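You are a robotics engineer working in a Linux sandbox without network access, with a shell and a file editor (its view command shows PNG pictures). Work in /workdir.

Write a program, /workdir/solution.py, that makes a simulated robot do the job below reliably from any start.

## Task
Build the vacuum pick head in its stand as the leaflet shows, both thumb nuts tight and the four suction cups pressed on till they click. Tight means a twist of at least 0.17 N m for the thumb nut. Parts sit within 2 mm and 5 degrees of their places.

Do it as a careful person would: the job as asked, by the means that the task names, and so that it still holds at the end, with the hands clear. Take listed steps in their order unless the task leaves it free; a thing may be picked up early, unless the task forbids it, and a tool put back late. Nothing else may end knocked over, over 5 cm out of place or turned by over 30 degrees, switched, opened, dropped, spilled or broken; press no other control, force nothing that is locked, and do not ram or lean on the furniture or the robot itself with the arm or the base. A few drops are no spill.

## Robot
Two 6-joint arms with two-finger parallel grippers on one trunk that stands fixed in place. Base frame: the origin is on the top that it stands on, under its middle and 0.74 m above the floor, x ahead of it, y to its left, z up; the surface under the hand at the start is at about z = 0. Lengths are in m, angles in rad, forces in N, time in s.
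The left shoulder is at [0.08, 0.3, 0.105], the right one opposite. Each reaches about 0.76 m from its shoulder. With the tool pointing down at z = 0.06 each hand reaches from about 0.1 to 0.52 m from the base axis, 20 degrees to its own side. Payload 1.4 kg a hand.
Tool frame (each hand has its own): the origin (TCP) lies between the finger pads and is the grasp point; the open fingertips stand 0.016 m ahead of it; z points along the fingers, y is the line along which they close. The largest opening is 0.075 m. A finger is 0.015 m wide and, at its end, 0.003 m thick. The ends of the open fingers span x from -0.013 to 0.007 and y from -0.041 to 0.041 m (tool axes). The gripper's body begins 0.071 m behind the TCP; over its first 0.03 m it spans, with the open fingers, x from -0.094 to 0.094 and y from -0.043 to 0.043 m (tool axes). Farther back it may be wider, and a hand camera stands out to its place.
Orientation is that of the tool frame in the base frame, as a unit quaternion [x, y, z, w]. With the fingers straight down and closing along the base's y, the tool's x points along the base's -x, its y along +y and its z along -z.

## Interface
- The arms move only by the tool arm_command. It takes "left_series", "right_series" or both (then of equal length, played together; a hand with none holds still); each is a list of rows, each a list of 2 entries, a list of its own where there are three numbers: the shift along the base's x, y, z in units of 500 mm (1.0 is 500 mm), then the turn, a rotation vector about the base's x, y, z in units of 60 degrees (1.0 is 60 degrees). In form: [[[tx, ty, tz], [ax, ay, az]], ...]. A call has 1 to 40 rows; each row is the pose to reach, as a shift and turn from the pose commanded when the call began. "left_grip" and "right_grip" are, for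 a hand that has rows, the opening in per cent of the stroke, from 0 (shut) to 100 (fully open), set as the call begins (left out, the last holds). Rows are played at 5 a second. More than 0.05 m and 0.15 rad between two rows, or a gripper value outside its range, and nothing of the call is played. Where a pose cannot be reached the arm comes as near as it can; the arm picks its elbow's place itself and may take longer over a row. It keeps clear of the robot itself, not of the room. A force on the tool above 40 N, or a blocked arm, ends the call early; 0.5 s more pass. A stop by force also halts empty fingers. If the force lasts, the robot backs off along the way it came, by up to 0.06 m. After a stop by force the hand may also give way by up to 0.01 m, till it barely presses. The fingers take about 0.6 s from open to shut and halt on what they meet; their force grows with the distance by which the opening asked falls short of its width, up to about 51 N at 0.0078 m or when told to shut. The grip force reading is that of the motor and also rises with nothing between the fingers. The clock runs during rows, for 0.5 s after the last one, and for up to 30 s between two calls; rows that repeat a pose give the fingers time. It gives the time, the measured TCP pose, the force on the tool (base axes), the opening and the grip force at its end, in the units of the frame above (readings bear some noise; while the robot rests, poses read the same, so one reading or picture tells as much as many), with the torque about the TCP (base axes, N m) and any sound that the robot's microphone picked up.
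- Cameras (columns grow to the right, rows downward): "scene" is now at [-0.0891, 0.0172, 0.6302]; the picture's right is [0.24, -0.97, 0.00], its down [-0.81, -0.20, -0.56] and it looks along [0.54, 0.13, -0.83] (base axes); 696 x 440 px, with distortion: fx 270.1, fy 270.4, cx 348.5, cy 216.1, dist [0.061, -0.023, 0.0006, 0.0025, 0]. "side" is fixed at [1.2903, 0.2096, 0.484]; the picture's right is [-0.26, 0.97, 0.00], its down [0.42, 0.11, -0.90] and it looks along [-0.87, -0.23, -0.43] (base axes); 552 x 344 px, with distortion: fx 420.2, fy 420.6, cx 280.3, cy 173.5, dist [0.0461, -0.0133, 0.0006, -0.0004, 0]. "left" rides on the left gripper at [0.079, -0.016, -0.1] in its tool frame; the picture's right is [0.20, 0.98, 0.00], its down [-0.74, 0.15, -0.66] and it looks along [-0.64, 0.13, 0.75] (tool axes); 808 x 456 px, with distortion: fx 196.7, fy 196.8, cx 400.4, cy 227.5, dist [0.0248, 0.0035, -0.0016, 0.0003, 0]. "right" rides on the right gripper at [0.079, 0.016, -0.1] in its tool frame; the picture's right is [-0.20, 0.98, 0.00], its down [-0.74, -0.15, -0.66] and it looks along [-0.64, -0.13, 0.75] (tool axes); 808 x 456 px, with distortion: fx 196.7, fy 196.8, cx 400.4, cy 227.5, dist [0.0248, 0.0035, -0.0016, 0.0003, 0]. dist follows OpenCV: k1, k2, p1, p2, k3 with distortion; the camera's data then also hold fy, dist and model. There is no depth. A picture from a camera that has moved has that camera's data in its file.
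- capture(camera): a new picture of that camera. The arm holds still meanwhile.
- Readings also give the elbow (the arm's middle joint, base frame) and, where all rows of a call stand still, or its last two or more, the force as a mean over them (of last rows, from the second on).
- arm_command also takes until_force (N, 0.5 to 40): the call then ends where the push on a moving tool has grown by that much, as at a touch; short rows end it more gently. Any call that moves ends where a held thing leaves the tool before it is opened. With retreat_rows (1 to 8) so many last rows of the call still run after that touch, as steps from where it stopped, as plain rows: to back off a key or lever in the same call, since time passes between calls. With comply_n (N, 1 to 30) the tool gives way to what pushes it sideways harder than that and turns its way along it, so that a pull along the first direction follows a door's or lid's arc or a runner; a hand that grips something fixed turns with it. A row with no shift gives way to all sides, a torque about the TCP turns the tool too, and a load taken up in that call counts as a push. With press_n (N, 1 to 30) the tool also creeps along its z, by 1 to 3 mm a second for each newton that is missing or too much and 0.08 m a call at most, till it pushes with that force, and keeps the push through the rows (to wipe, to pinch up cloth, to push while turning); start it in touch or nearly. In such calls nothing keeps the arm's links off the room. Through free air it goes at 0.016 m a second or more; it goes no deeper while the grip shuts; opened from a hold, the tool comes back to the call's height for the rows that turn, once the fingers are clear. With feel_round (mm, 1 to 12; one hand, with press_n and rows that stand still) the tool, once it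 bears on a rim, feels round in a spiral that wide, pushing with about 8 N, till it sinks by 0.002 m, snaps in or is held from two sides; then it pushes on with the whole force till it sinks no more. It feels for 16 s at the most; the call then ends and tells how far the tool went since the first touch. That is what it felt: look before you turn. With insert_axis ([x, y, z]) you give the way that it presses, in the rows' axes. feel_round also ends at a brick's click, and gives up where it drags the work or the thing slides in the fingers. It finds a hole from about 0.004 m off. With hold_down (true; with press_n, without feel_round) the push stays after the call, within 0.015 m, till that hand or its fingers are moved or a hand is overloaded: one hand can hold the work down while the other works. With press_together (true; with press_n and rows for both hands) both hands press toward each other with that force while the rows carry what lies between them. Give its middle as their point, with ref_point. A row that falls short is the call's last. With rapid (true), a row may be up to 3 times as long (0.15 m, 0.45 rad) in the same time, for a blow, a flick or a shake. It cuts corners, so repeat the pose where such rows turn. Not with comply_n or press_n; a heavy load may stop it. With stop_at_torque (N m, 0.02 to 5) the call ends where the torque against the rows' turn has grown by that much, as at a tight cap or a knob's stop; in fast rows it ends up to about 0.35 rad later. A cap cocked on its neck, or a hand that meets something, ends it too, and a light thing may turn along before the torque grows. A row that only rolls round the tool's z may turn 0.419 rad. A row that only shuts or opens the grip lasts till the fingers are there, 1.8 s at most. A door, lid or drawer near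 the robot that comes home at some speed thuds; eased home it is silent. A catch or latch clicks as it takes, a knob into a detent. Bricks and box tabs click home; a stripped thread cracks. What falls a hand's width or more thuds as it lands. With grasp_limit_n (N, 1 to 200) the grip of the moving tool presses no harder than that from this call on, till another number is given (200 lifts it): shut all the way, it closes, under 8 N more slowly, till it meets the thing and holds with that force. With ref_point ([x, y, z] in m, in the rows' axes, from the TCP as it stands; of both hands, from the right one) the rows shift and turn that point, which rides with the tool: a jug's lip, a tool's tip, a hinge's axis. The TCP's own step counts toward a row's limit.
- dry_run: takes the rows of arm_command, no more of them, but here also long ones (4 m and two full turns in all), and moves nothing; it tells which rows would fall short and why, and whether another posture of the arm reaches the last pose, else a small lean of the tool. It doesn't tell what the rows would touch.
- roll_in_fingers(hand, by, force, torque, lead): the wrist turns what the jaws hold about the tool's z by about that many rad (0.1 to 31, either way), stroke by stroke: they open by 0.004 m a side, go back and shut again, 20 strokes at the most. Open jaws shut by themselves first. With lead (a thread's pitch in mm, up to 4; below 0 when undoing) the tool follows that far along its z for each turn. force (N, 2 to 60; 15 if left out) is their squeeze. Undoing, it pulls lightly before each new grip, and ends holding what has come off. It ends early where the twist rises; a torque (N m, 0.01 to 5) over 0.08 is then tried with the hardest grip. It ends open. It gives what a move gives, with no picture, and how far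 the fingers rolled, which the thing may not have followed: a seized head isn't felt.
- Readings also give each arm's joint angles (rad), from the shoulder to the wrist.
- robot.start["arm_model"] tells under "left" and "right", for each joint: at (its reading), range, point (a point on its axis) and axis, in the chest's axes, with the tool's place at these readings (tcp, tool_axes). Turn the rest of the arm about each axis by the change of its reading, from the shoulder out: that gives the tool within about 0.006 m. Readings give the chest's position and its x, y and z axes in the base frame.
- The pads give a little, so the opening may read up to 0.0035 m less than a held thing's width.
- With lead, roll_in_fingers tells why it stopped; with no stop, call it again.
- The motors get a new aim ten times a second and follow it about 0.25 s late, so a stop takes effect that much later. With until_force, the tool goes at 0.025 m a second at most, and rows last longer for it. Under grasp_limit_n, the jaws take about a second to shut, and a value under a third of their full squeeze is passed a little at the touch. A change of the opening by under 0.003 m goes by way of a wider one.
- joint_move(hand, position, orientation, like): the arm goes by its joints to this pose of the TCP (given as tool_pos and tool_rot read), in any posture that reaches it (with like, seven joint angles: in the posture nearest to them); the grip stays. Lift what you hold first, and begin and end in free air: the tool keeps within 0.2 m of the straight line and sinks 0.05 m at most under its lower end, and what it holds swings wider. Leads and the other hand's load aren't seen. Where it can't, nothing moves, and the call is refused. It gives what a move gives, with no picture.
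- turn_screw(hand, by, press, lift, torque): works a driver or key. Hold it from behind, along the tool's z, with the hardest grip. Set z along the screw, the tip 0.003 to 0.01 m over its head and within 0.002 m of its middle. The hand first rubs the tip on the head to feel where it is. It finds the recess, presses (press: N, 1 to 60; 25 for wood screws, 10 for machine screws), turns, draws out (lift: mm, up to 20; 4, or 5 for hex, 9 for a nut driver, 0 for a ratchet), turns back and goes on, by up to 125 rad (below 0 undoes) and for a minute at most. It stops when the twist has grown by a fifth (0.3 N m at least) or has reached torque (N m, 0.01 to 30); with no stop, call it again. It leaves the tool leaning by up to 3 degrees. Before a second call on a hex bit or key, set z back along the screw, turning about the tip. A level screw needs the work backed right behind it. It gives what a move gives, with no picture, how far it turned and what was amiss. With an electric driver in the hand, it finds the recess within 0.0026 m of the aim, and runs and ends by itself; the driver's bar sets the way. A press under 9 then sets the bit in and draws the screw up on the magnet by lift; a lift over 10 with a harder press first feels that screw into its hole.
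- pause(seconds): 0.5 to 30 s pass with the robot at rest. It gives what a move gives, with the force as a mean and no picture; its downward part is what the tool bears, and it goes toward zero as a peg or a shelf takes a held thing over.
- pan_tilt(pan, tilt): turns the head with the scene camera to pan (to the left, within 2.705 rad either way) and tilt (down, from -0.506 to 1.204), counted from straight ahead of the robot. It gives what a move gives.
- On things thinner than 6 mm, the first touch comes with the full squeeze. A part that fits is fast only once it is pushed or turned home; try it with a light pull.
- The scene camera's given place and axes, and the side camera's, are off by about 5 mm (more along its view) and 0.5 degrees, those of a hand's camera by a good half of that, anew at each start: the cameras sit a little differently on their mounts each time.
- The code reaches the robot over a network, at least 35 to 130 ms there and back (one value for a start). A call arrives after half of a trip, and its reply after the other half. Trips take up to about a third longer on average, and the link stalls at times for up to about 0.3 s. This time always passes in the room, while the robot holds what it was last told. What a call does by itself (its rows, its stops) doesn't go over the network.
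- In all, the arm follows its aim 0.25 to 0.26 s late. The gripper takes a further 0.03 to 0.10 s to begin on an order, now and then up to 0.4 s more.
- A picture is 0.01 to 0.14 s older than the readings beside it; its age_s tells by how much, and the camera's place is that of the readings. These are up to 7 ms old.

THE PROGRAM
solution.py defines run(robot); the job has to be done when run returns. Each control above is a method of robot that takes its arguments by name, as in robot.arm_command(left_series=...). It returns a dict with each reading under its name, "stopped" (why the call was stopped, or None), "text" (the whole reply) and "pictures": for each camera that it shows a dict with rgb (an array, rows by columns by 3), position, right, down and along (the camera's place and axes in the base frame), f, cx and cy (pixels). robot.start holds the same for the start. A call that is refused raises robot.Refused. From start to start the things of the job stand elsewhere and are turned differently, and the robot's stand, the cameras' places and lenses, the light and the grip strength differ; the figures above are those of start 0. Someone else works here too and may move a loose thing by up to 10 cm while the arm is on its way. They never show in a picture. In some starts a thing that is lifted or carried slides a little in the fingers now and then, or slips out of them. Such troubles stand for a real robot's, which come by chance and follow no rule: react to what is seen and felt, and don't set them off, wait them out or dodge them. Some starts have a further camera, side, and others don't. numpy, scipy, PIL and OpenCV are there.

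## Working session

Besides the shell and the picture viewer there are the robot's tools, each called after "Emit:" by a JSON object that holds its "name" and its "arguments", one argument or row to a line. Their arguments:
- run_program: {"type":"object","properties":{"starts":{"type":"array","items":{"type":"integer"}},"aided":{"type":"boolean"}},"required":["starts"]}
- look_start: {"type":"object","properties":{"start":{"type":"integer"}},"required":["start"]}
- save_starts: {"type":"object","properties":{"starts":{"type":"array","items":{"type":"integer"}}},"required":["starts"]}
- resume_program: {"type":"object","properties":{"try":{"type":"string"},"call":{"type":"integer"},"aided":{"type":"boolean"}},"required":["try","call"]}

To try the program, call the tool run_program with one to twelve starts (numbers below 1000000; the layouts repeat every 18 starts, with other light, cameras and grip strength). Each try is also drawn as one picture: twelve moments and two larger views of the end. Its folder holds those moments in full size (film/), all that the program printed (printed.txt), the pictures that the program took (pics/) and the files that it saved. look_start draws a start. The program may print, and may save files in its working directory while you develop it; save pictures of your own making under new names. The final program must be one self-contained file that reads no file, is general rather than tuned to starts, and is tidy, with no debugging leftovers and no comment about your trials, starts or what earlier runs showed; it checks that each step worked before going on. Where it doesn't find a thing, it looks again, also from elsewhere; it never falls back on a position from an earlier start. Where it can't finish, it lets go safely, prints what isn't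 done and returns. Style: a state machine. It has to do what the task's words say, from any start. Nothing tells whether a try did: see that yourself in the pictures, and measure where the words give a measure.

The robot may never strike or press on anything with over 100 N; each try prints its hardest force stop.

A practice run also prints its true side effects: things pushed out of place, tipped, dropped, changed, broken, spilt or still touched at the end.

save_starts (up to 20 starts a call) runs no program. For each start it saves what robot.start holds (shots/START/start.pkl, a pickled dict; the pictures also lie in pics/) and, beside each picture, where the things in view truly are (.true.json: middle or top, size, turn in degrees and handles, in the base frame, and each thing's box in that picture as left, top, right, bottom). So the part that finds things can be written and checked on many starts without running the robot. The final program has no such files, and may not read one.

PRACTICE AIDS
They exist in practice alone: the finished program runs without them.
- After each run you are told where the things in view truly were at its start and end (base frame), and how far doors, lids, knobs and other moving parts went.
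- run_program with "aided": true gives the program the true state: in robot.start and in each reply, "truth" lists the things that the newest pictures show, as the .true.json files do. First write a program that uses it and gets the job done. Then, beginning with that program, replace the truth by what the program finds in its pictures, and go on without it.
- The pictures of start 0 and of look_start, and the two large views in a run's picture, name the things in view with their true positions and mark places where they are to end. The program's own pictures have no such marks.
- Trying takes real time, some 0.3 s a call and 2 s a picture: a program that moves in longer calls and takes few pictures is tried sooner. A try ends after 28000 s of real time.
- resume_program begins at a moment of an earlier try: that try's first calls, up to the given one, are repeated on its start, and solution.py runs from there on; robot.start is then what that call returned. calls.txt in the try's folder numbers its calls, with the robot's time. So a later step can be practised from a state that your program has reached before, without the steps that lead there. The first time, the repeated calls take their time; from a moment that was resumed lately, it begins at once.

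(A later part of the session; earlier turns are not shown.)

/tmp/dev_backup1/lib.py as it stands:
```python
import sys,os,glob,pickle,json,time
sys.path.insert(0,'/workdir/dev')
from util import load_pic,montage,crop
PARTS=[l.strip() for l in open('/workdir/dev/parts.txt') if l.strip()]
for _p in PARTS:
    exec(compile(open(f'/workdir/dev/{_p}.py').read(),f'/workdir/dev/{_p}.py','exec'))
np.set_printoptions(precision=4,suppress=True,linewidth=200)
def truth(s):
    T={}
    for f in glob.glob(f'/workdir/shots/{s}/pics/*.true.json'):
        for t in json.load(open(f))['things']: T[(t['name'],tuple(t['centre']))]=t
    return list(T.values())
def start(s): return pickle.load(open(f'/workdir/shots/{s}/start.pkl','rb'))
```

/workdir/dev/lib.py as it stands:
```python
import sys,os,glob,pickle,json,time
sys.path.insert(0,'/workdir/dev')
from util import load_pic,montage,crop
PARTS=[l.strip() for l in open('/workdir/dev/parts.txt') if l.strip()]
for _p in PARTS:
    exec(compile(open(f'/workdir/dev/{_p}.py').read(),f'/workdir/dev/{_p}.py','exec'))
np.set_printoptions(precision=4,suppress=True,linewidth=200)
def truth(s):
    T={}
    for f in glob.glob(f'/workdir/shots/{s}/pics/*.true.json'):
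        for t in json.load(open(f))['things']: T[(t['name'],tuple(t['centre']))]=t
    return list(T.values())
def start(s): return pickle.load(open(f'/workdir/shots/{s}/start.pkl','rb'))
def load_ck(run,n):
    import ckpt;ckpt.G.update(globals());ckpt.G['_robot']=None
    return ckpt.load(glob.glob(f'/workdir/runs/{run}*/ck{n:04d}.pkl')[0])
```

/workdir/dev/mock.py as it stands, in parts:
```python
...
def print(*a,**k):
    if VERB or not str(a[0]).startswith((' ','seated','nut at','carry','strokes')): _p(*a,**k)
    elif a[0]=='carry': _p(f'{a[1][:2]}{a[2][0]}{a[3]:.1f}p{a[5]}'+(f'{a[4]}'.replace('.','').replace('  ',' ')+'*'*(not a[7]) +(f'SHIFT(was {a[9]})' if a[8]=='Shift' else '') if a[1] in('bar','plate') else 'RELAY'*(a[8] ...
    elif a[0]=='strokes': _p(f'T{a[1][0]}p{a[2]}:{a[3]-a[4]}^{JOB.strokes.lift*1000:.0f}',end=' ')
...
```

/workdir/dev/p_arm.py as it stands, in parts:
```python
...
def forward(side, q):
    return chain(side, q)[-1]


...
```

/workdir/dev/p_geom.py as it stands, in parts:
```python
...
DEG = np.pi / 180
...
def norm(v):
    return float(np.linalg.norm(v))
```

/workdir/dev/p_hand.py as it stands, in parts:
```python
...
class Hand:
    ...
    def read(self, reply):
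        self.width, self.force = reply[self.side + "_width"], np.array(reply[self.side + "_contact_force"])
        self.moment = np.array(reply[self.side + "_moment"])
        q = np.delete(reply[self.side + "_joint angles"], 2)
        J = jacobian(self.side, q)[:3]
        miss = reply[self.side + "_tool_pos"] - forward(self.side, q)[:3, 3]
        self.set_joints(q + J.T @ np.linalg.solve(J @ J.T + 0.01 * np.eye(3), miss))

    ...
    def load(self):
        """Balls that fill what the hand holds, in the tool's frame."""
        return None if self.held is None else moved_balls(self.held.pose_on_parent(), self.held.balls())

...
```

Emit:
{"name": "run_program", "arguments": {
  "starts": [0,1,2,3,6,7],
  "aided": true
}}

```text
start 0: the program ran to its end; ended at 123 s after 685 calls; force stops 0; side effects: none; picture: runs/026_start0/film.png
truly, at the start (base frame, m): vacuum bar middle [0.77, 0.018, 0.045], turned -180.0 degrees; keeper plate middle [0.71, 0.205, 0.018], turned -144.0 degrees; cup stem middle [0.291, -0.096, 0.036], turned -160.0 degrees; cup stem middle [0.244, -0.113, 0.036], turned -160.0 degrees; cup stem middle [0.197, -0.13, 0.036], turned -160.0 degrees; cup stem middle [0.15, -0.147, 0.036], turned -160.0 degrees; suction cup middle [0.274, 0.011, 0.021], turned -167.0 degrees; suction cup middle [0.226, -0.001, 0.021], turned -167.0 degrees; suction cup middle [0.177, -0.012, 0.021], turned -167.0 degrees; suction cup middle [0.128, -0.023, 0.021], turned -167.0 degrees; thumb nut middle [0.312, 0.145, 0.008], turned -114.0 degrees; thumb nut middle [0.208, 0.099, 0.008], turned -52.0 degrees; stem block middle [0.221, -0.121, 0.01], turned -160.0 degrees; leaflet middle [0.595, -0.322, 0.133], turned 180.0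 degrees; peg board middle [0.201, -0.006, 0.008], turned -167.0 degrees; plate rest middle [0.71, 0.205, 0.007], turned -144.0 degrees
truly, at the end (base frame, m): vacuum bar middle [0.77, 0.018, 0.045], turned -180.0 degrees; keeper plate middle [0.71, 0.205, 0.018], turned -144.0 degrees; cup stem middle [0.291, -0.096, 0.036], turned -160.0 degrees; cup stem middle [0.244, -0.113, 0.036], turned -160.0 degrees; cup stem middle [0.197, -0.13, 0.036], turned -160.0 degrees; cup stem middle [0.15, -0.147, 0.036], turned -160.0 degrees; suction cup middle [0.274, 0.011, 0.021], turned -167.0 degrees; suction cup middle [0.226, -0.001, 0.021], turned -167.0 degrees; suction cup middle [0.177, -0.012, 0.021], turned -167.0 degrees; suction cup middle [0.128, -0.023, 0.021], turned -167.0 degrees; thumb nut middle [0.312, 0.145, 0.008], turned -114.0 degrees; thumb nut middle [0.208, 0.099, 0.008], turned -52.0 degrees; stem block middle [0.221, -0.121, 0.01], turned -160.0 degrees; peg board middle [0.201, -0.006, 0.008], turned -167.0 degrees; leaflet middle [0.595, -0.322, 0.133], turned 180.0 degrees
678
=== END None #7 t16 real413

start 1: the program ran to its end; ended at 113 s after 721 calls; force stops 0; side effects: none; picture: runs/026_start1/film.png
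truly, at the start (base frame, m): vacuum bar middle [0.727, -0.02, 0.045], turned -165.0 degrees; keeper plate middle [0.807, 0.17, 0.018], turned -160.0 degrees; cup stem middle [0.254, -0.093, 0.036], turned -150.0 degrees; cup stem middle [0.211, -0.118, 0.036], turned -150.0 degrees; cup stem middle [0.167, -0.143, 0.036], turned -150.0 degrees; cup stem middle [0.124, -0.168, 0.036], turned -150.0 degrees; suction cup middle [0.335, 0.034, 0.021], turned -173.0 degrees; suction cup middle [0.285, 0.027, 0.021], turned -173.0 degrees; suction cup middle [0.236, 0.021, 0.021], turned -173.0 degrees; suction cup middle [0.186, 0.014, 0.021], turned -173.0 degrees; thumb nut middle [0.291, 0.145, 0.008], turned -79.0 degrees; thumb nut middle [0.244, 0.209, 0.008], turned -55.0 degrees; leaflet middle [0.621, -0.266, 0.133], turned 174.0 degrees; peg board middle [0.26, 0.024, 0.008], turned -173.0 degrees; stem block middle [0.189, -0.13, 0.01], turned -150.0 degrees; plate rest middle [0.807, 0.17, 0.007], turned -160.0 degrees
truly, at the end (base frame, m): vacuum bar middle [0.727, -0.02, 0.045], turned -165.0 degrees; keeper plate middle [0.807, 0.17, 0.018], turned -160.0 degrees; cup stem middle [0.254, -0.093, 0.036], turned -150.0 degrees; cup stem middle [0.211, -0.118, 0.036], turned -150.0 degrees; cup stem middle [0.167, -0.143, 0.036], turned -150.0 degrees; cup stem middle [0.124, -0.168, 0.036], turned -150.0 degrees; suction cup middle [0.335, 0.034, 0.021], turned -173.0 degrees; suction cup middle [0.285, 0.027, 0.021], turned -173.0 degrees; suction cup middle [0.236, 0.021, 0.021], turned -173.0 degrees; suction cup middle [0.186, 0.014, 0.021], turned -173.0 degrees; thumb nut middle [0.291, 0.145, 0.008], turned -79.0 degrees; thumb nut middle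 [0.244, 0.209, 0.008], turned -55.0 degrees; stem block middle [0.189, -0.13, 0.01], turned -150.0 degrees; peg board middle [0.26, 0.024, 0.008], turned -173.0 degrees; leaflet middle [0.621, -0.266, 0.133], turned 174.0 degrees
714
=== END None #7 t16 real412

start 2: the program ran to its end; ended at 112 s after 708 calls; force stops 0; side effects: none; picture: runs/026_start2/film.png
truly, at the start (base frame, m): vacuum bar middle [0.7, 0.446, 0.045], turned -152.0 degrees; keeper plate middle [0.6, 0.55, 0.018], turned -97.0 degrees; cup stem middle [0.368, 0.058, 0.036], turned -120.0 degrees; cup stem middle [0.343, 0.014, 0.036], turned -120.0 degrees; cup stem middle [0.318, -0.029, 0.036], turned -120.0 degrees; cup stem middle [0.293, -0.072, 0.036], turned -120.0 degrees; suction cup middle [0.31, 0.102, 0.021], turned -137.0 degrees; suction cup middle [0.274, 0.067, 0.021], turned -137.0 degrees; suction cup middle [0.237, 0.033, 0.021], turned -137.0 degrees; suction cup middle [0.201, -0.001, 0.021], turned -137.0 degrees; thumb nut middle [0.122, 0.228, 0.008], turned -36.0 degrees; thumb nut middle [0.137, -0.027, 0.008], turned -67.0 degrees; peg board middle [0.255, 0.05, 0.008], turned -137.0 degrees; stem block middle [0.331, -0.007, 0.01], turned -120.0 degrees; plate rest middle [0.6, 0.55, 0.007], turned -97.0 degrees; bar rest middle [0.7, 0.446, 0.017], turned -152.0 degrees
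truly, at the end (base frame, m): vacuum bar middle [0.7, 0.446, 0.045], turned -152.0 degrees; keeper plate middle [0.6, 0.55, 0.018], turned -97.0 degrees; cup stem middle [0.368, 0.058, 0.036], turned -120.0 degrees; cup stem middle [0.343, 0.014, 0.036], turned -120.0 degrees; cup stem middle [0.318, -0.029, 0.036], turned -120.0 degrees; cup stem middle [0.293, -0.072, 0.036], turned -120.0 degrees; suction cup middle [0.31, 0.102, 0.021], turned -137.0 degrees; suction cup middle [0.274, 0.067, 0.021], turned -137.0 degrees; suction cup middle [0.237, 0.033, 0.021], turned -137.0 degrees; suction cup middle [0.201, -0.001, 0.021], turned -137.0 degrees; thumb nut middle [0.122, 0.228, 0.008], turned -36.0 degrees; thumb nut middle [0.137, -0.027, 0.008], turned -67.0 degrees; stem block middle [0.331, -0.007, 0.01], turned -120.0 degrees; peg board middle [0.255, 0.05, 0.008], turned -137.0 degrees; leaflet middle [0.636, 0.003, 0.133], turned -135.0 degrees
701
=== END None #7 t15 real411

start 3: the program ran to its end; ended at 85 s after 725 calls; force stops 0; side effects: none; picture: runs/026_start3/film.png
truly, at the start (base frame, m): vacuum bar middle [0.654, 0.398, 0.045], turned -149.0 degrees; keeper plate middle [0.521, 0.525, 0.018], turned -113.0 degrees; cup stem middle [0.388, 0.082, 0.036], turned -118.0 degrees; cup stem middle [0.365, 0.038, 0.036], turned -118.0 degrees; cup stem middle [0.341, -0.006, 0.036], turned -118.0 degrees; cup stem middle [0.318, -0.051, 0.036], turned -118.0 degrees; suction cup middle [0.27, 0.085, 0.021], turned -141.0 degrees; suction cup middle [0.231, 0.053, 0.021], turned -141.0 degrees; suction cup middle [0.193, 0.021, 0.021], turned -141.0 degrees; suction cup middle [0.154, -0.01, 0.021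], turned -141.0 degrees; thumb nut middle [0.13, 0.152, 0.008], turned -64.0 degrees; thumb nut middle [0.048, 0.134, 0.008], turned -30.0 degrees; plate rest middle [0.521, 0.525, 0.007], turned -113.0 degrees; bar rest middle [0.654, 0.398, 0.017], turned -149.0 degrees; stem block middle [0.353, 0.016, 0.01], turned -118.0 degrees; leaflet middle [0.639, 0.064, 0.133], turned -135.0 degrees
truly, at the end (base frame, m): vacuum bar middle [0.654, 0.398, 0.045], turned -149.0 degrees; keeper plate middle [0.521, 0.525, 0.018], turned -113.0 degrees; cup stem middle [0.388, 0.082, 0.036], turned -118.0 degrees; cup stem middle [0.365, 0.038, 0.036], turned -118.0 degrees; cup stem middle [0.341, -0.006, 0.036], turned -118.0 degrees; cup stem middle [0.318, -0.051, 0.036], turned -118.0 degrees; suction cup middle [0.27, 0.085, 0.021], turned -141.0 degrees; suction cup middle [0.231, 0.053, 0.021], turned -141.0 degrees; suction cup middle [0.193, 0.021, 0.021], turned -141.0 degrees; suction cup middle [0.154, -0.01, 0.021], turned -141.0 degrees; thumb nut middle [0.13, 0.152, 0.008], turned -64.0 degrees; thumb nut middle [0.048, 0.134, 0.008], turned -30.0 degrees; stem block middle [0.353, 0.016, 0.01], turned -118.0 degrees; peg board middle [0.212, 0.037, 0.008], turned -141.0 degrees; leaflet middle [0.639, 0.064, 0.133], turned -135.0 degrees
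718
=== END None #7 t15 real414

start 6: the program ran to its end; ended at 120 s after 701 calls; force stops 0; side effects: none; picture: runs/026_start6/film.png
truly, at the start (base frame, m): vacuum bar middle [0.785, -0.073, 0.045], turned -171.0 degrees; keeper plate middle [0.772, 0.158, 0.018], turned 162.0 degrees; cup stem middle [0.355, -0.044, 0.036], turned -167.0 degrees; cup stem middle [0.306, -0.055, 0.036], turned -167.0 degrees; cup stem middle [0.257, -0.066, 0.036], turned -167.0 degrees; cup stem middle [0.208, -0.077, 0.036], turned -167.0 degrees; suction cup middle [0.254, 0.023, 0.021], turned 179.0 degrees; suction cup middle [0.204, 0.024, 0.021], turned 179.0 degrees; suction cup middle [0.154, 0.025, 0.021], turned 179.0 degrees; suction cup middle [0.104, 0.026, 0.021], turned 179.0 degrees; thumb nut middle [0.232, 0.154, 0.008], turned -84.0 degrees; thumb nut middle [0.203, 0.079, 0.008], turned -92.0 degrees; leaflet middle [0.623, -0.299, 0.133], turned 169.0 degrees; peg board middle [0.179, 0.025, 0.008], turned 179.0 degrees; stem block middle [0.282, -0.061, 0.01], turned -167.0 degrees; plate rest middle [0.772, 0.158, 0.007], turned 162.0 degrees
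truly, at the end (base frame, m): vacuum bar middle [0.785, -0.073, 0.045], turned -171.0 degrees; keeper plate middle [0.772, 0.158, 0.018], turned 162.0 degrees; cup stem middle [0.355, -0.044, 0.036], turned -167.0 degrees; cup stem middle [0.306, -0.055, 0.036], turned -167.0 degrees; cup stem middle [0.257, -0.066, 0.036], turned -167.0 degrees; cup stem middle [0.208, -0.077, 0.036], turned -167.0 degrees; suction cup middle [0.254, 0.023, 0.021], turned 179.0 degrees; suction cup middle [0.204, 0.024, 0.021], turned 179.0 degrees; suction cup middle [0.154, 0.025, 0.021], turned 179.0 degrees; suction cup middle [0.104, 0.026, 0.021], turned 179.0 degrees; thumb nut middle [0.232, 0.154, 0.008], turned -84.0 degrees; thumb nut middle [0.203, 0.079, 0.008], turned -92.0 degrees; stem block middle [0.282, -0.061, 0.01], turned -167.0 degrees; peg board middle [0.179, 0.025, 0.008], turned 179.0 degrees
694
=== END None #7 t18 real414

start 7: the program ran to its end; ended at 144 s after 641 calls; force stops 0; side effects: none; picture: runs/026_start7/film.png
truly, at the start (base frame, m): vacuum bar middle [0.623, 0.506, 0.045], turned -111.0 degrees; keeper plate middle [0.513, 0.629, 0.018], turned -154.0 degrees; cup stem middle [0.269, 0.042, 0.036], turned -151.0 degrees; cup stem middle [0.225, 0.018, 0.036], turned -151.0 degrees; cup stem middle [0.181, -0.006, 0.036], turned -151.0 degrees; cup stem middle [0.137, -0.03, 0.036], turned -151.0 degrees; suction cup middle [0.19, 0.16, 0.021], turned -138.0 degrees; suction cup middle [0.153, 0.126, 0.021], turned -138.0 degrees; suction cup middle [0.116, 0.093, 0.021], turned -138.0 degrees; suction cup middle [0.079, 0.059, 0.021], turned -138.0 degrees; thumb nut middle [0.094, 0.189, 0.008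], turned -72.0 degrees; thumb nut middle [-0.013, 0.222, 0.008], turned -52.0 degrees; leaflet middle [0.453, 0.014, 0.133], turned -135.0 degrees; stem block middle [0.203, 0.006, 0.01], turned -151.0 degrees; bar rest middle [0.623, 0.506, 0.017], turned -111.0 degrees; peg board middle [0.135, 0.109, 0.008], turned -138.0 degrees
truly, at the end (base frame, m): vacuum bar middle [0.623, 0.506, 0.045], turned -111.0 degrees; keeper plate middle [0.513, 0.629, 0.018], turned -154.0 degrees; cup stem middle [0.269, 0.042, 0.036], turned -151.0 degrees; cup stem middle [0.225, 0.018, 0.036], turned -151.0 degrees; cup stem middle [0.181, -0.006, 0.036], turned -151.0 degrees; cup stem middle [0.137, -0.03, 0.036], turned -151.0 degrees; suction cup middle [0.19, 0.16, 0.021], turned -138.0 degrees; suction cup middle [0.153, 0.126, 0.021], turned -138.0 degrees; suction cup middle [0.116, 0.093, 0.021], turned -138.0 degrees; suction cup middle [0.079, 0.059, 0.021], turned -138.0 degrees; thumb nut middle [0.094, 0.189, 0.008], turned -72.0 degrees; thumb nut middle [-0.013, 0.222, 0.008], turned -52.0 degrees; leaflet middle [0.453, 0.014, 0.133], turned -135.0 degrees; stem block middle [0.203, 0.006, 0.01], turned -151.0 degrees; peg board middle [0.135, 0.109, 0.008], turned -138.0 degrees
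634
=== END None #7 t19 real415
```

```bash
cd /workdir/dev; cat > t_self4.py <<'E'
exec(open('/workdir/dev/lib.py').read())
import re,collections
B=[];FREE=[];C=collections.Counter()
for f in glob.glob('/workdir/runs/026*/dry2.pkl'):
    for side,Q,t,qo,w in pickle.load(open(f,'rb')):
        m=re.search(r'\(row (\d+): ([^;]*); short by ([\d.]+) m and ([\d.]+)',t)
        if not m: C[side,t[:25]]+=1;FREE+=[(side,Q[-1])]*('every' in t);continue
        r=int(m.group(1));C[side,m.group(2),r>9]+=1
        if r>9 and 'meet' in m.group(2):
            step=norm((forward(side,Q[-1])-forward(side,Q[-2]))[:3,3]);x=r-1-float(m.group(3))/step;x=max(x,7)
            q=np.array([np.interp(x,np.arange(40),c) for c in Q.T]);B.append((side,q,m.group(2)[-9:],float(m.group(3)),float(m.group(4))))
pickle.dump((B,FREE),open('bound.pkl','wb'))
for k in sorted(C,key=str): print(k,C[k])
print(collections.Counter((b[3]) for b in B).most_common(9))
import matplotlib
E
python3 t_self4.py 2>&1 | tail -22
```

```text
('left', "the arm would meet the robot's body", False) 15
('left', "the arm would meet the robot's body", True) 1758
('left', 'every row is in reach') 965
('left', 'joint 4 at its end (1 is at the shoulder)', False) 21
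('left', 'joint 6 at its end (1 is at the shoulder)', False) 2
('left', 'the arm would meet the other arm', True) 50
('right', "the arm would meet the robot's body", False) 4
('right', "the arm would meet the robot's body", True) 817
('right', 'every row is in reach') 470
('right', 'joint 4 at its end (1 is at the shoulder)', False) 13
('right', 'joint 4, 6 at its end (1 is at the shoulder)', False) 1
('right', 'joint 6 at its end (1 is at the shoulder)', False) 1
('right', 'the arm would meet the other arm', True) 22
[(0.004, 976), (0.005, 771), (0.003, 498), (0.006, 366), (0.007, 36)]
Traceback (most recent call last):
  File "/workdir/dev/t_self4.py", line 15, in <module>
    import matplotlib
ModuleNotFoundError: No module named 'matplotlib'
```

```bash
cd /workdir/dev; cat > t_self5.py <<'E'
exec(open('/workdir/dev/lib.py').read())
from scipy.optimize import least_squares
B,FREE=pickle.load(open('bound.pkl','rb'));B=[b for b in B if 'body' in b[2]]
Q=np.array([b[1] for b in B]);T=np.array([forward('left',q) for q in Q]);isr=np.array([b[0]=='right' for b in B])
P=T[:,:3,3];grp=np.argmin([np.linalg.norm(P[:,:2]-c,axis=1) for c in ((.06,-.3),(.06,.3),(0,0))],0);print(np.bincount(grp))
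if __name__=='__main__':
  im=np.full((620,1500,3),255,np.uint8)
  for p,t,g,r in zip(P,T,grp,isr):
    pitch=np.arccos(-t[2,2])/DEG;c=(int(255-pitch*3.5),60,int(pitch*3.5))
    cv2.circle(im,(int(750-p[1]*1600),int(400-p[0]*1600)),2,c,-1)
  for c in ((.06,-.3),(.06,.3),(0,0)):
    for r in (.002,.05,.1,.15): cv2.circle(im,(int(750-c[1]*1600),int(400-c[0]*1600)),int(r*1600),(0,160,0),1)
  cv2.imwrite('/tmp/b.png',im)
E
python3 t_self5.py
```

```text
[ 538 1013 1024]
```

View /tmp/b.png

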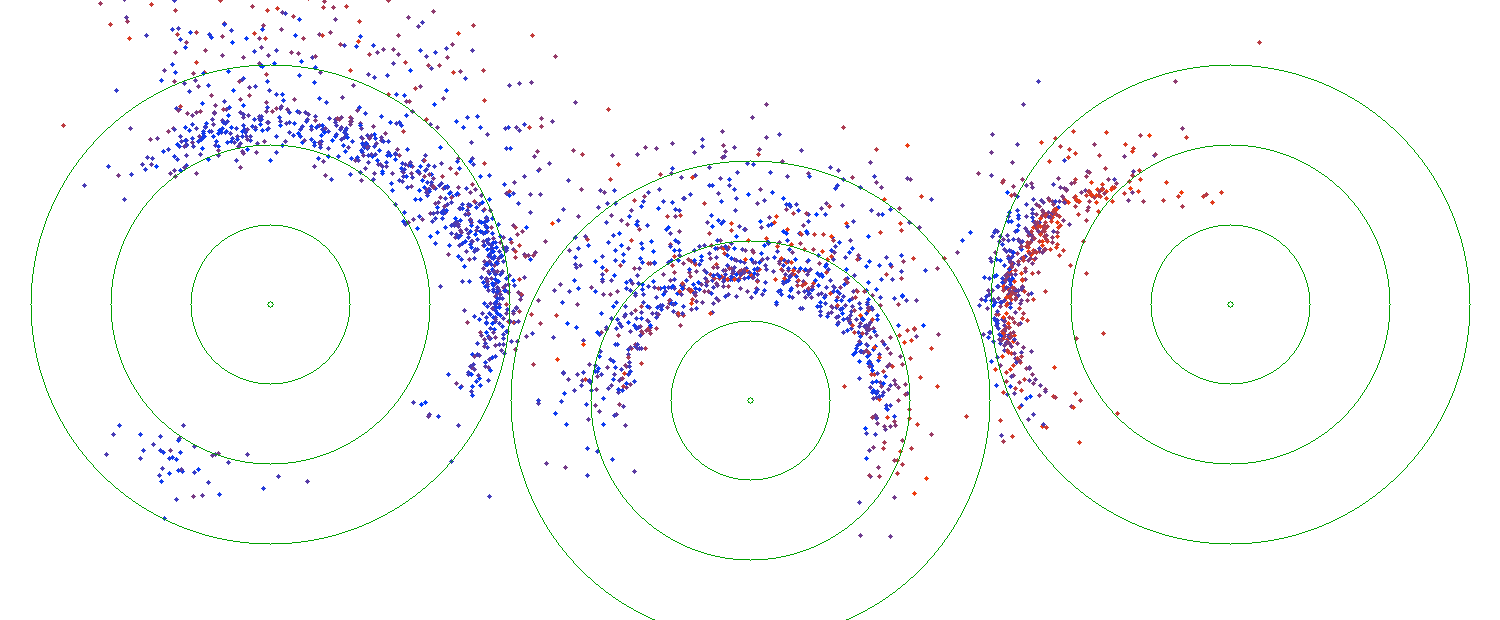

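```bash
cd /workdir/dev; cat parts.txt; wc -l p_*.py; cat p_geom.py p_arm.py
```

```text
p_geom
p_shape
p_view
p_fit
p_things
p_arm
p_survey
p_world
p_hand
p_plan
p_grasp
p_job
   123 p_arm.py
   126 p_fit.py
    94 p_geom.py
   211 p_grasp.py
   251 p_hand.py
   575 p_job.py
   116 p_plan.py
   115 p_shape.py
   132 p_survey.py
   121 p_things.py
    88 p_view.py
   205 p_world.py
  2157 total
from contextlib import suppress
from functools import lru_cache
from itertools import product

import cv2
import numpy as np
from scipy.spatial import ConvexHull
from scipy.spatial.transform import Rotation

MM = 0.001
DEG = np.pi / 180
UP = np.array([0.0, 0.0, 1.0])


# ---------------------------------------------------------------- poses

def rot_x(a):
    c, s = np.cos(a), np.sin(a)
    return np.array([[1, 0, 0], [0, c, -s], [0, s, c]])


def rot_y(a):
    c, s = np.cos(a), np.sin(a)
    return np.array([[c, 0, s], [0, 1, 0], [-s, 0, c]])


def rot_z(a):
    c, s = np.cos(a), np.sin(a)
    return np.array([[c, -s, 0], [s, c, 0], [0, 0, 1]])


def rot_of(vector):
    return cv2.Rodrigues(np.array(vector, float))[0]


def vector_of(R):
    return Rotation.from_matrix(R).as_rotvec()


def pose(R=None, p=(0, 0, 0)):
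    T = np.eye(4)
    if R is not None:
        T[:3, :3] = R
    T[:3, 3] = p
    return T


def flat_pose(x, y, yaw, z=0.0):
    return pose(rot_z(yaw), (x, y, z))


def small_pose(twist):
    """Pose of a shift (first three numbers) and a rotation vector (last three)."""
    return pose(rot_of(twist[3:]), twist[:3])


def inverse(T):
    return pose(T[:3, :3].T, -T[:3, :3].T @ T[:3, 3])


def apply(T, points):
    return np.asarray(points, float) @ T[:3, :3].T + T[:3, 3]


def shifted(T, shift):
    return pose(T[:3, :3], T[:3, 3] + shift)


def turned_about(T, point, angle):
    """The pose T, turned about the upright through a point."""
    return pose(rot_z(angle) @ T[:3, :3], point + rot_z(angle) @ (T[:3, 3] - point))


def difference(A, B):
    """Shift and rotation vector, in the outer frame, that take pose B to pose A."""
    return np.r_[A[:3, 3] - B[:3, 3], vector_of(A[:3, :3] @ B[:3, :3].T)]


def yaw_of(T):
    return np.arctan2(T[1, 0], T[0, 0])


def tilt_of(T):
    return np.arccos(np.clip(T[2, 2], -1, 1))


def wrap(angle, period=2 * np.pi):
    return (angle + period / 2) % period - period / 2


def norm(v):
    return float(np.linalg.norm(v))



# ---------------------------------------------------------------- the arms' geometry

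SIDE = {"left": -1, "right": 1}
LOW = np.array([-2.583, -1.536, 0.035, -1.536, 0.035, -2.059])
HIGH = np.array([3.019, 2.059, 3.054, 1.536, 3.107, 2.059])
UPPER_ARM, FOREARM, WRIST = 0.264, np.array([0.245, 0, 0.06]), 0.074
TCP_FROM_WRIST = np.array([0.044, 0, 0.1663])
FLANGE_AXES = np.array([[0, 0, 1.0], [0, 1, 0], [-1, 0, 0]])
STROKE = 0.075


def base_of(side):
    return np.array([0.06, -0.3 * SIDE[side], 0.0])


def chain(side, q):
    """Shoulder, elbow, wrist joint, wrist centre and the tool's pose at these joint angles."""
    s = SIDE[side]
    R = rot_z(s * q[0])
    shoulder = base_of(side) + R @ (0.02, 0, 0.105)
    R = R @ rot_y(q[1])
    elbow = shoulder + R[:, 2] * UPPER_ARM
    R = R @ rot_y(q[2] - np.pi / 2)
    wrist = elbow + R @ FOREARM
    R = R @ rot_y(q[3])
    centre = wrist + R[:, 0] * WRIST
    R = R @ rot_z(-s * (q[4] - np.pi / 2)) @ rot_x(s * q[5]) @ FLANGE_AXES
    return shoulder, elbow, wrist, centre, pose(R, centre + R @ TCP_FROM_WRIST)


def forward(side, q):
    return chain(side, q)[-1]


def joints_for(side, T, margin=0.0):
    """Joint angles that give this tool pose and keep so far from their limits, or None."""
    s = SIDE[side]
    centre = T[:3, 3] - T[:3, :3] @ TCP_FROM_WRIST - base_of(side) - (0, 0, 0.105)
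    yaw = np.arctan2(centre[1], centre[0])
    M = rot_z(-yaw) @ T[:3, :3] @ FLANGE_AXES.T
    dip = np.arctan2(-M[2, 0], M[0, 0])
    out, up = np.hypot(centre[0], centre[1]) - 0.02 - WRIST * np.cos(dip), centre[2] + WRIST * np.sin(dip)
    fore = norm(FOREARM)
    cosine = (out ** 2 + up ** 2 - UPPER_ARM ** 2 - fore ** 2) / (2 * UPPER_ARM * fore)
    if abs(cosine) > 0.999:
        return None
    bend = np.arccos(cosine)
    q1 = np.arctan2(out, up) - np.arctan2(fore * np.sin(bend), UPPER_ARM + fore * np.cos(bend))
    q2 = bend + np.arctan2(FOREARM[2], FOREARM[0])
    q = np.array([s * yaw, q1, q2, wrap(dip - q1 - q2 + np.pi / 2), np.pi / 2 - s * np.arcsin(np.clip(M[1, 0], -1, 1)),
                  s * np.arctan2(-M[1, 2], M[1, 1])])
    return q if (q > LOW + margin).all() and (q < HIGH - margin).all() and bend > 3 * margin else None


def jacobian(side, q):
    T = forward(side, q)
    return np.column_stack([difference(forward(side, q + 1e-5 * e), T) * 1e5 for e in np.eye(6)])


def own_torques(side, q):
    """Roughly what the joints bear of the arm's own weight."""
    *joints, centre, T = chain(side, q)
    out = rot_z(SIDE[side] * q[0])[:, 0]
    masses = [(joints[1], 1.1), (joints[2], 0.95), (centre, 0.4), (apply(T, (-0.04, 0, -0.1)), 0.75)]
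    return np.r_[0, [-9.81 * sum(m * (p - joint) @ out for p, m in masses[k:]) for k, joint in enumerate(joints)], 0, 0]


def tool_axes(yaw, pitch):
    """Fingers that close level and lean from straight down by the pitch, in the direction of the yaw."""
    return rot_z(yaw) @ rot_y(-pitch) @ np.diag([-1.0, 1, -1])


def heading_of(tool):
    return np.arctan2(-tool[0, 1], tool[1, 1])


def camera_mount(side):
    s = SIDE[side]
    u, _, vt = np.linalg.svd([[-0.2029 * s, -0.7386, -0.6429], [0.9792, -0.153 * s, -0.1333 * s], [0, -0.6566, 0.7542]])
    return pose(u @ vt, (0.0788, 0.0163 * s, -0.1002))


# Balls (x, y, z, radius in millimetres) that fill a finger, with y from its pad, and the rest of the gripper.
FINGER_BALLS = MM * np.array([
    (5.5, 1, 14.5, 1.5), (-2, 1, 14.5, 1.5), (4.5, 2, 6, 2.5), (-2, 2, 6, 2), (-9, 2, 6, 2), (4, 3, -4, 3), (-7, 3, -4, 3),
    (-18, 3, -4, 3), (3.5, 4, -15, 4.5), (-11, 4, -15, 4.5), (-26, 4, -15, 4.5), (1, 7, -28, 8), (-17, 7, -28, 8),
    (-35, 5, -27, 7), (-46, 6, -40, 8), (-3, 11, -46, 13), (-26, 10, -46, 13), (-62, 8, -54, 11), (-84, 8, -59, 12)])
BODY_BALLS = MM * np.array(
    [(x, y, -76, 19) for x in (-80, -56, -31, -6) for y in (-30, 0, 30)] + [(-46, 0, z, 36) for z in (-112, -140, -168)]
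    + [(-84, 0, -98, 17), (5, 3, -112, 9), (25, 7, -110, 9), (45, 10, -108, 9), (63, 13, -106, 9), (84, 17, -106, 16)])
FINGERTIP_BALLS = 22        # so many of the gripper's balls are those of the fingers' ends


def gripper_balls(side, width):
    fingers = FINGER_BALLS + (0, width / 2, 0, 0)
    return np.vstack([np.hstack([fingers, fingers * (1, -1, 1, 1)]).reshape(-1, 4), BODY_BALLS * (1, SIDE[side], 1, 1)])


def balls_along(a, b, radius, count):
    return np.c_[np.linspace(a, b, count), np.full(count, radius)]


def moved_balls(T, balls):
    return np.c_[apply(T, balls[:, :3]), balls[:, 3]]


def arm_balls(side, q, width):
    """Balls that fill the foot and upper arm, the forearm, and the gripper."""
    shoulder, elbow, wrist, centre, T = chain(side, q)
    foot = balls_along(base_of(side) + 0.02 * UP, base_of(side) + 0.09 * UP, 0.045, 3)
    upper = np.vstack([foot, balls_along(shoulder, elbow, 0.04, 7)])
    fore = np.vstack([balls_along(elbow, wrist, 0.045, 7), balls_along(wrist, centre, 0.038, 3)])
    return upper, fore, moved_balls(T, gripper_balls(side, width))


MAST_BALLS = np.vstack([balls_along((0, 0, 0), (0, 0, 0.02), 0.05, 2), balls_along((0, 0, 0.03), (-0.16, 0, 0.55), 0.028, 16)])


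def gap_between(balls, others):
    distance = np.linalg.norm(balls[:, None, :3] - others[None, :, :3], axis=2)
    return (distance - balls[:, 3:] - others[:, 3]).min()
```

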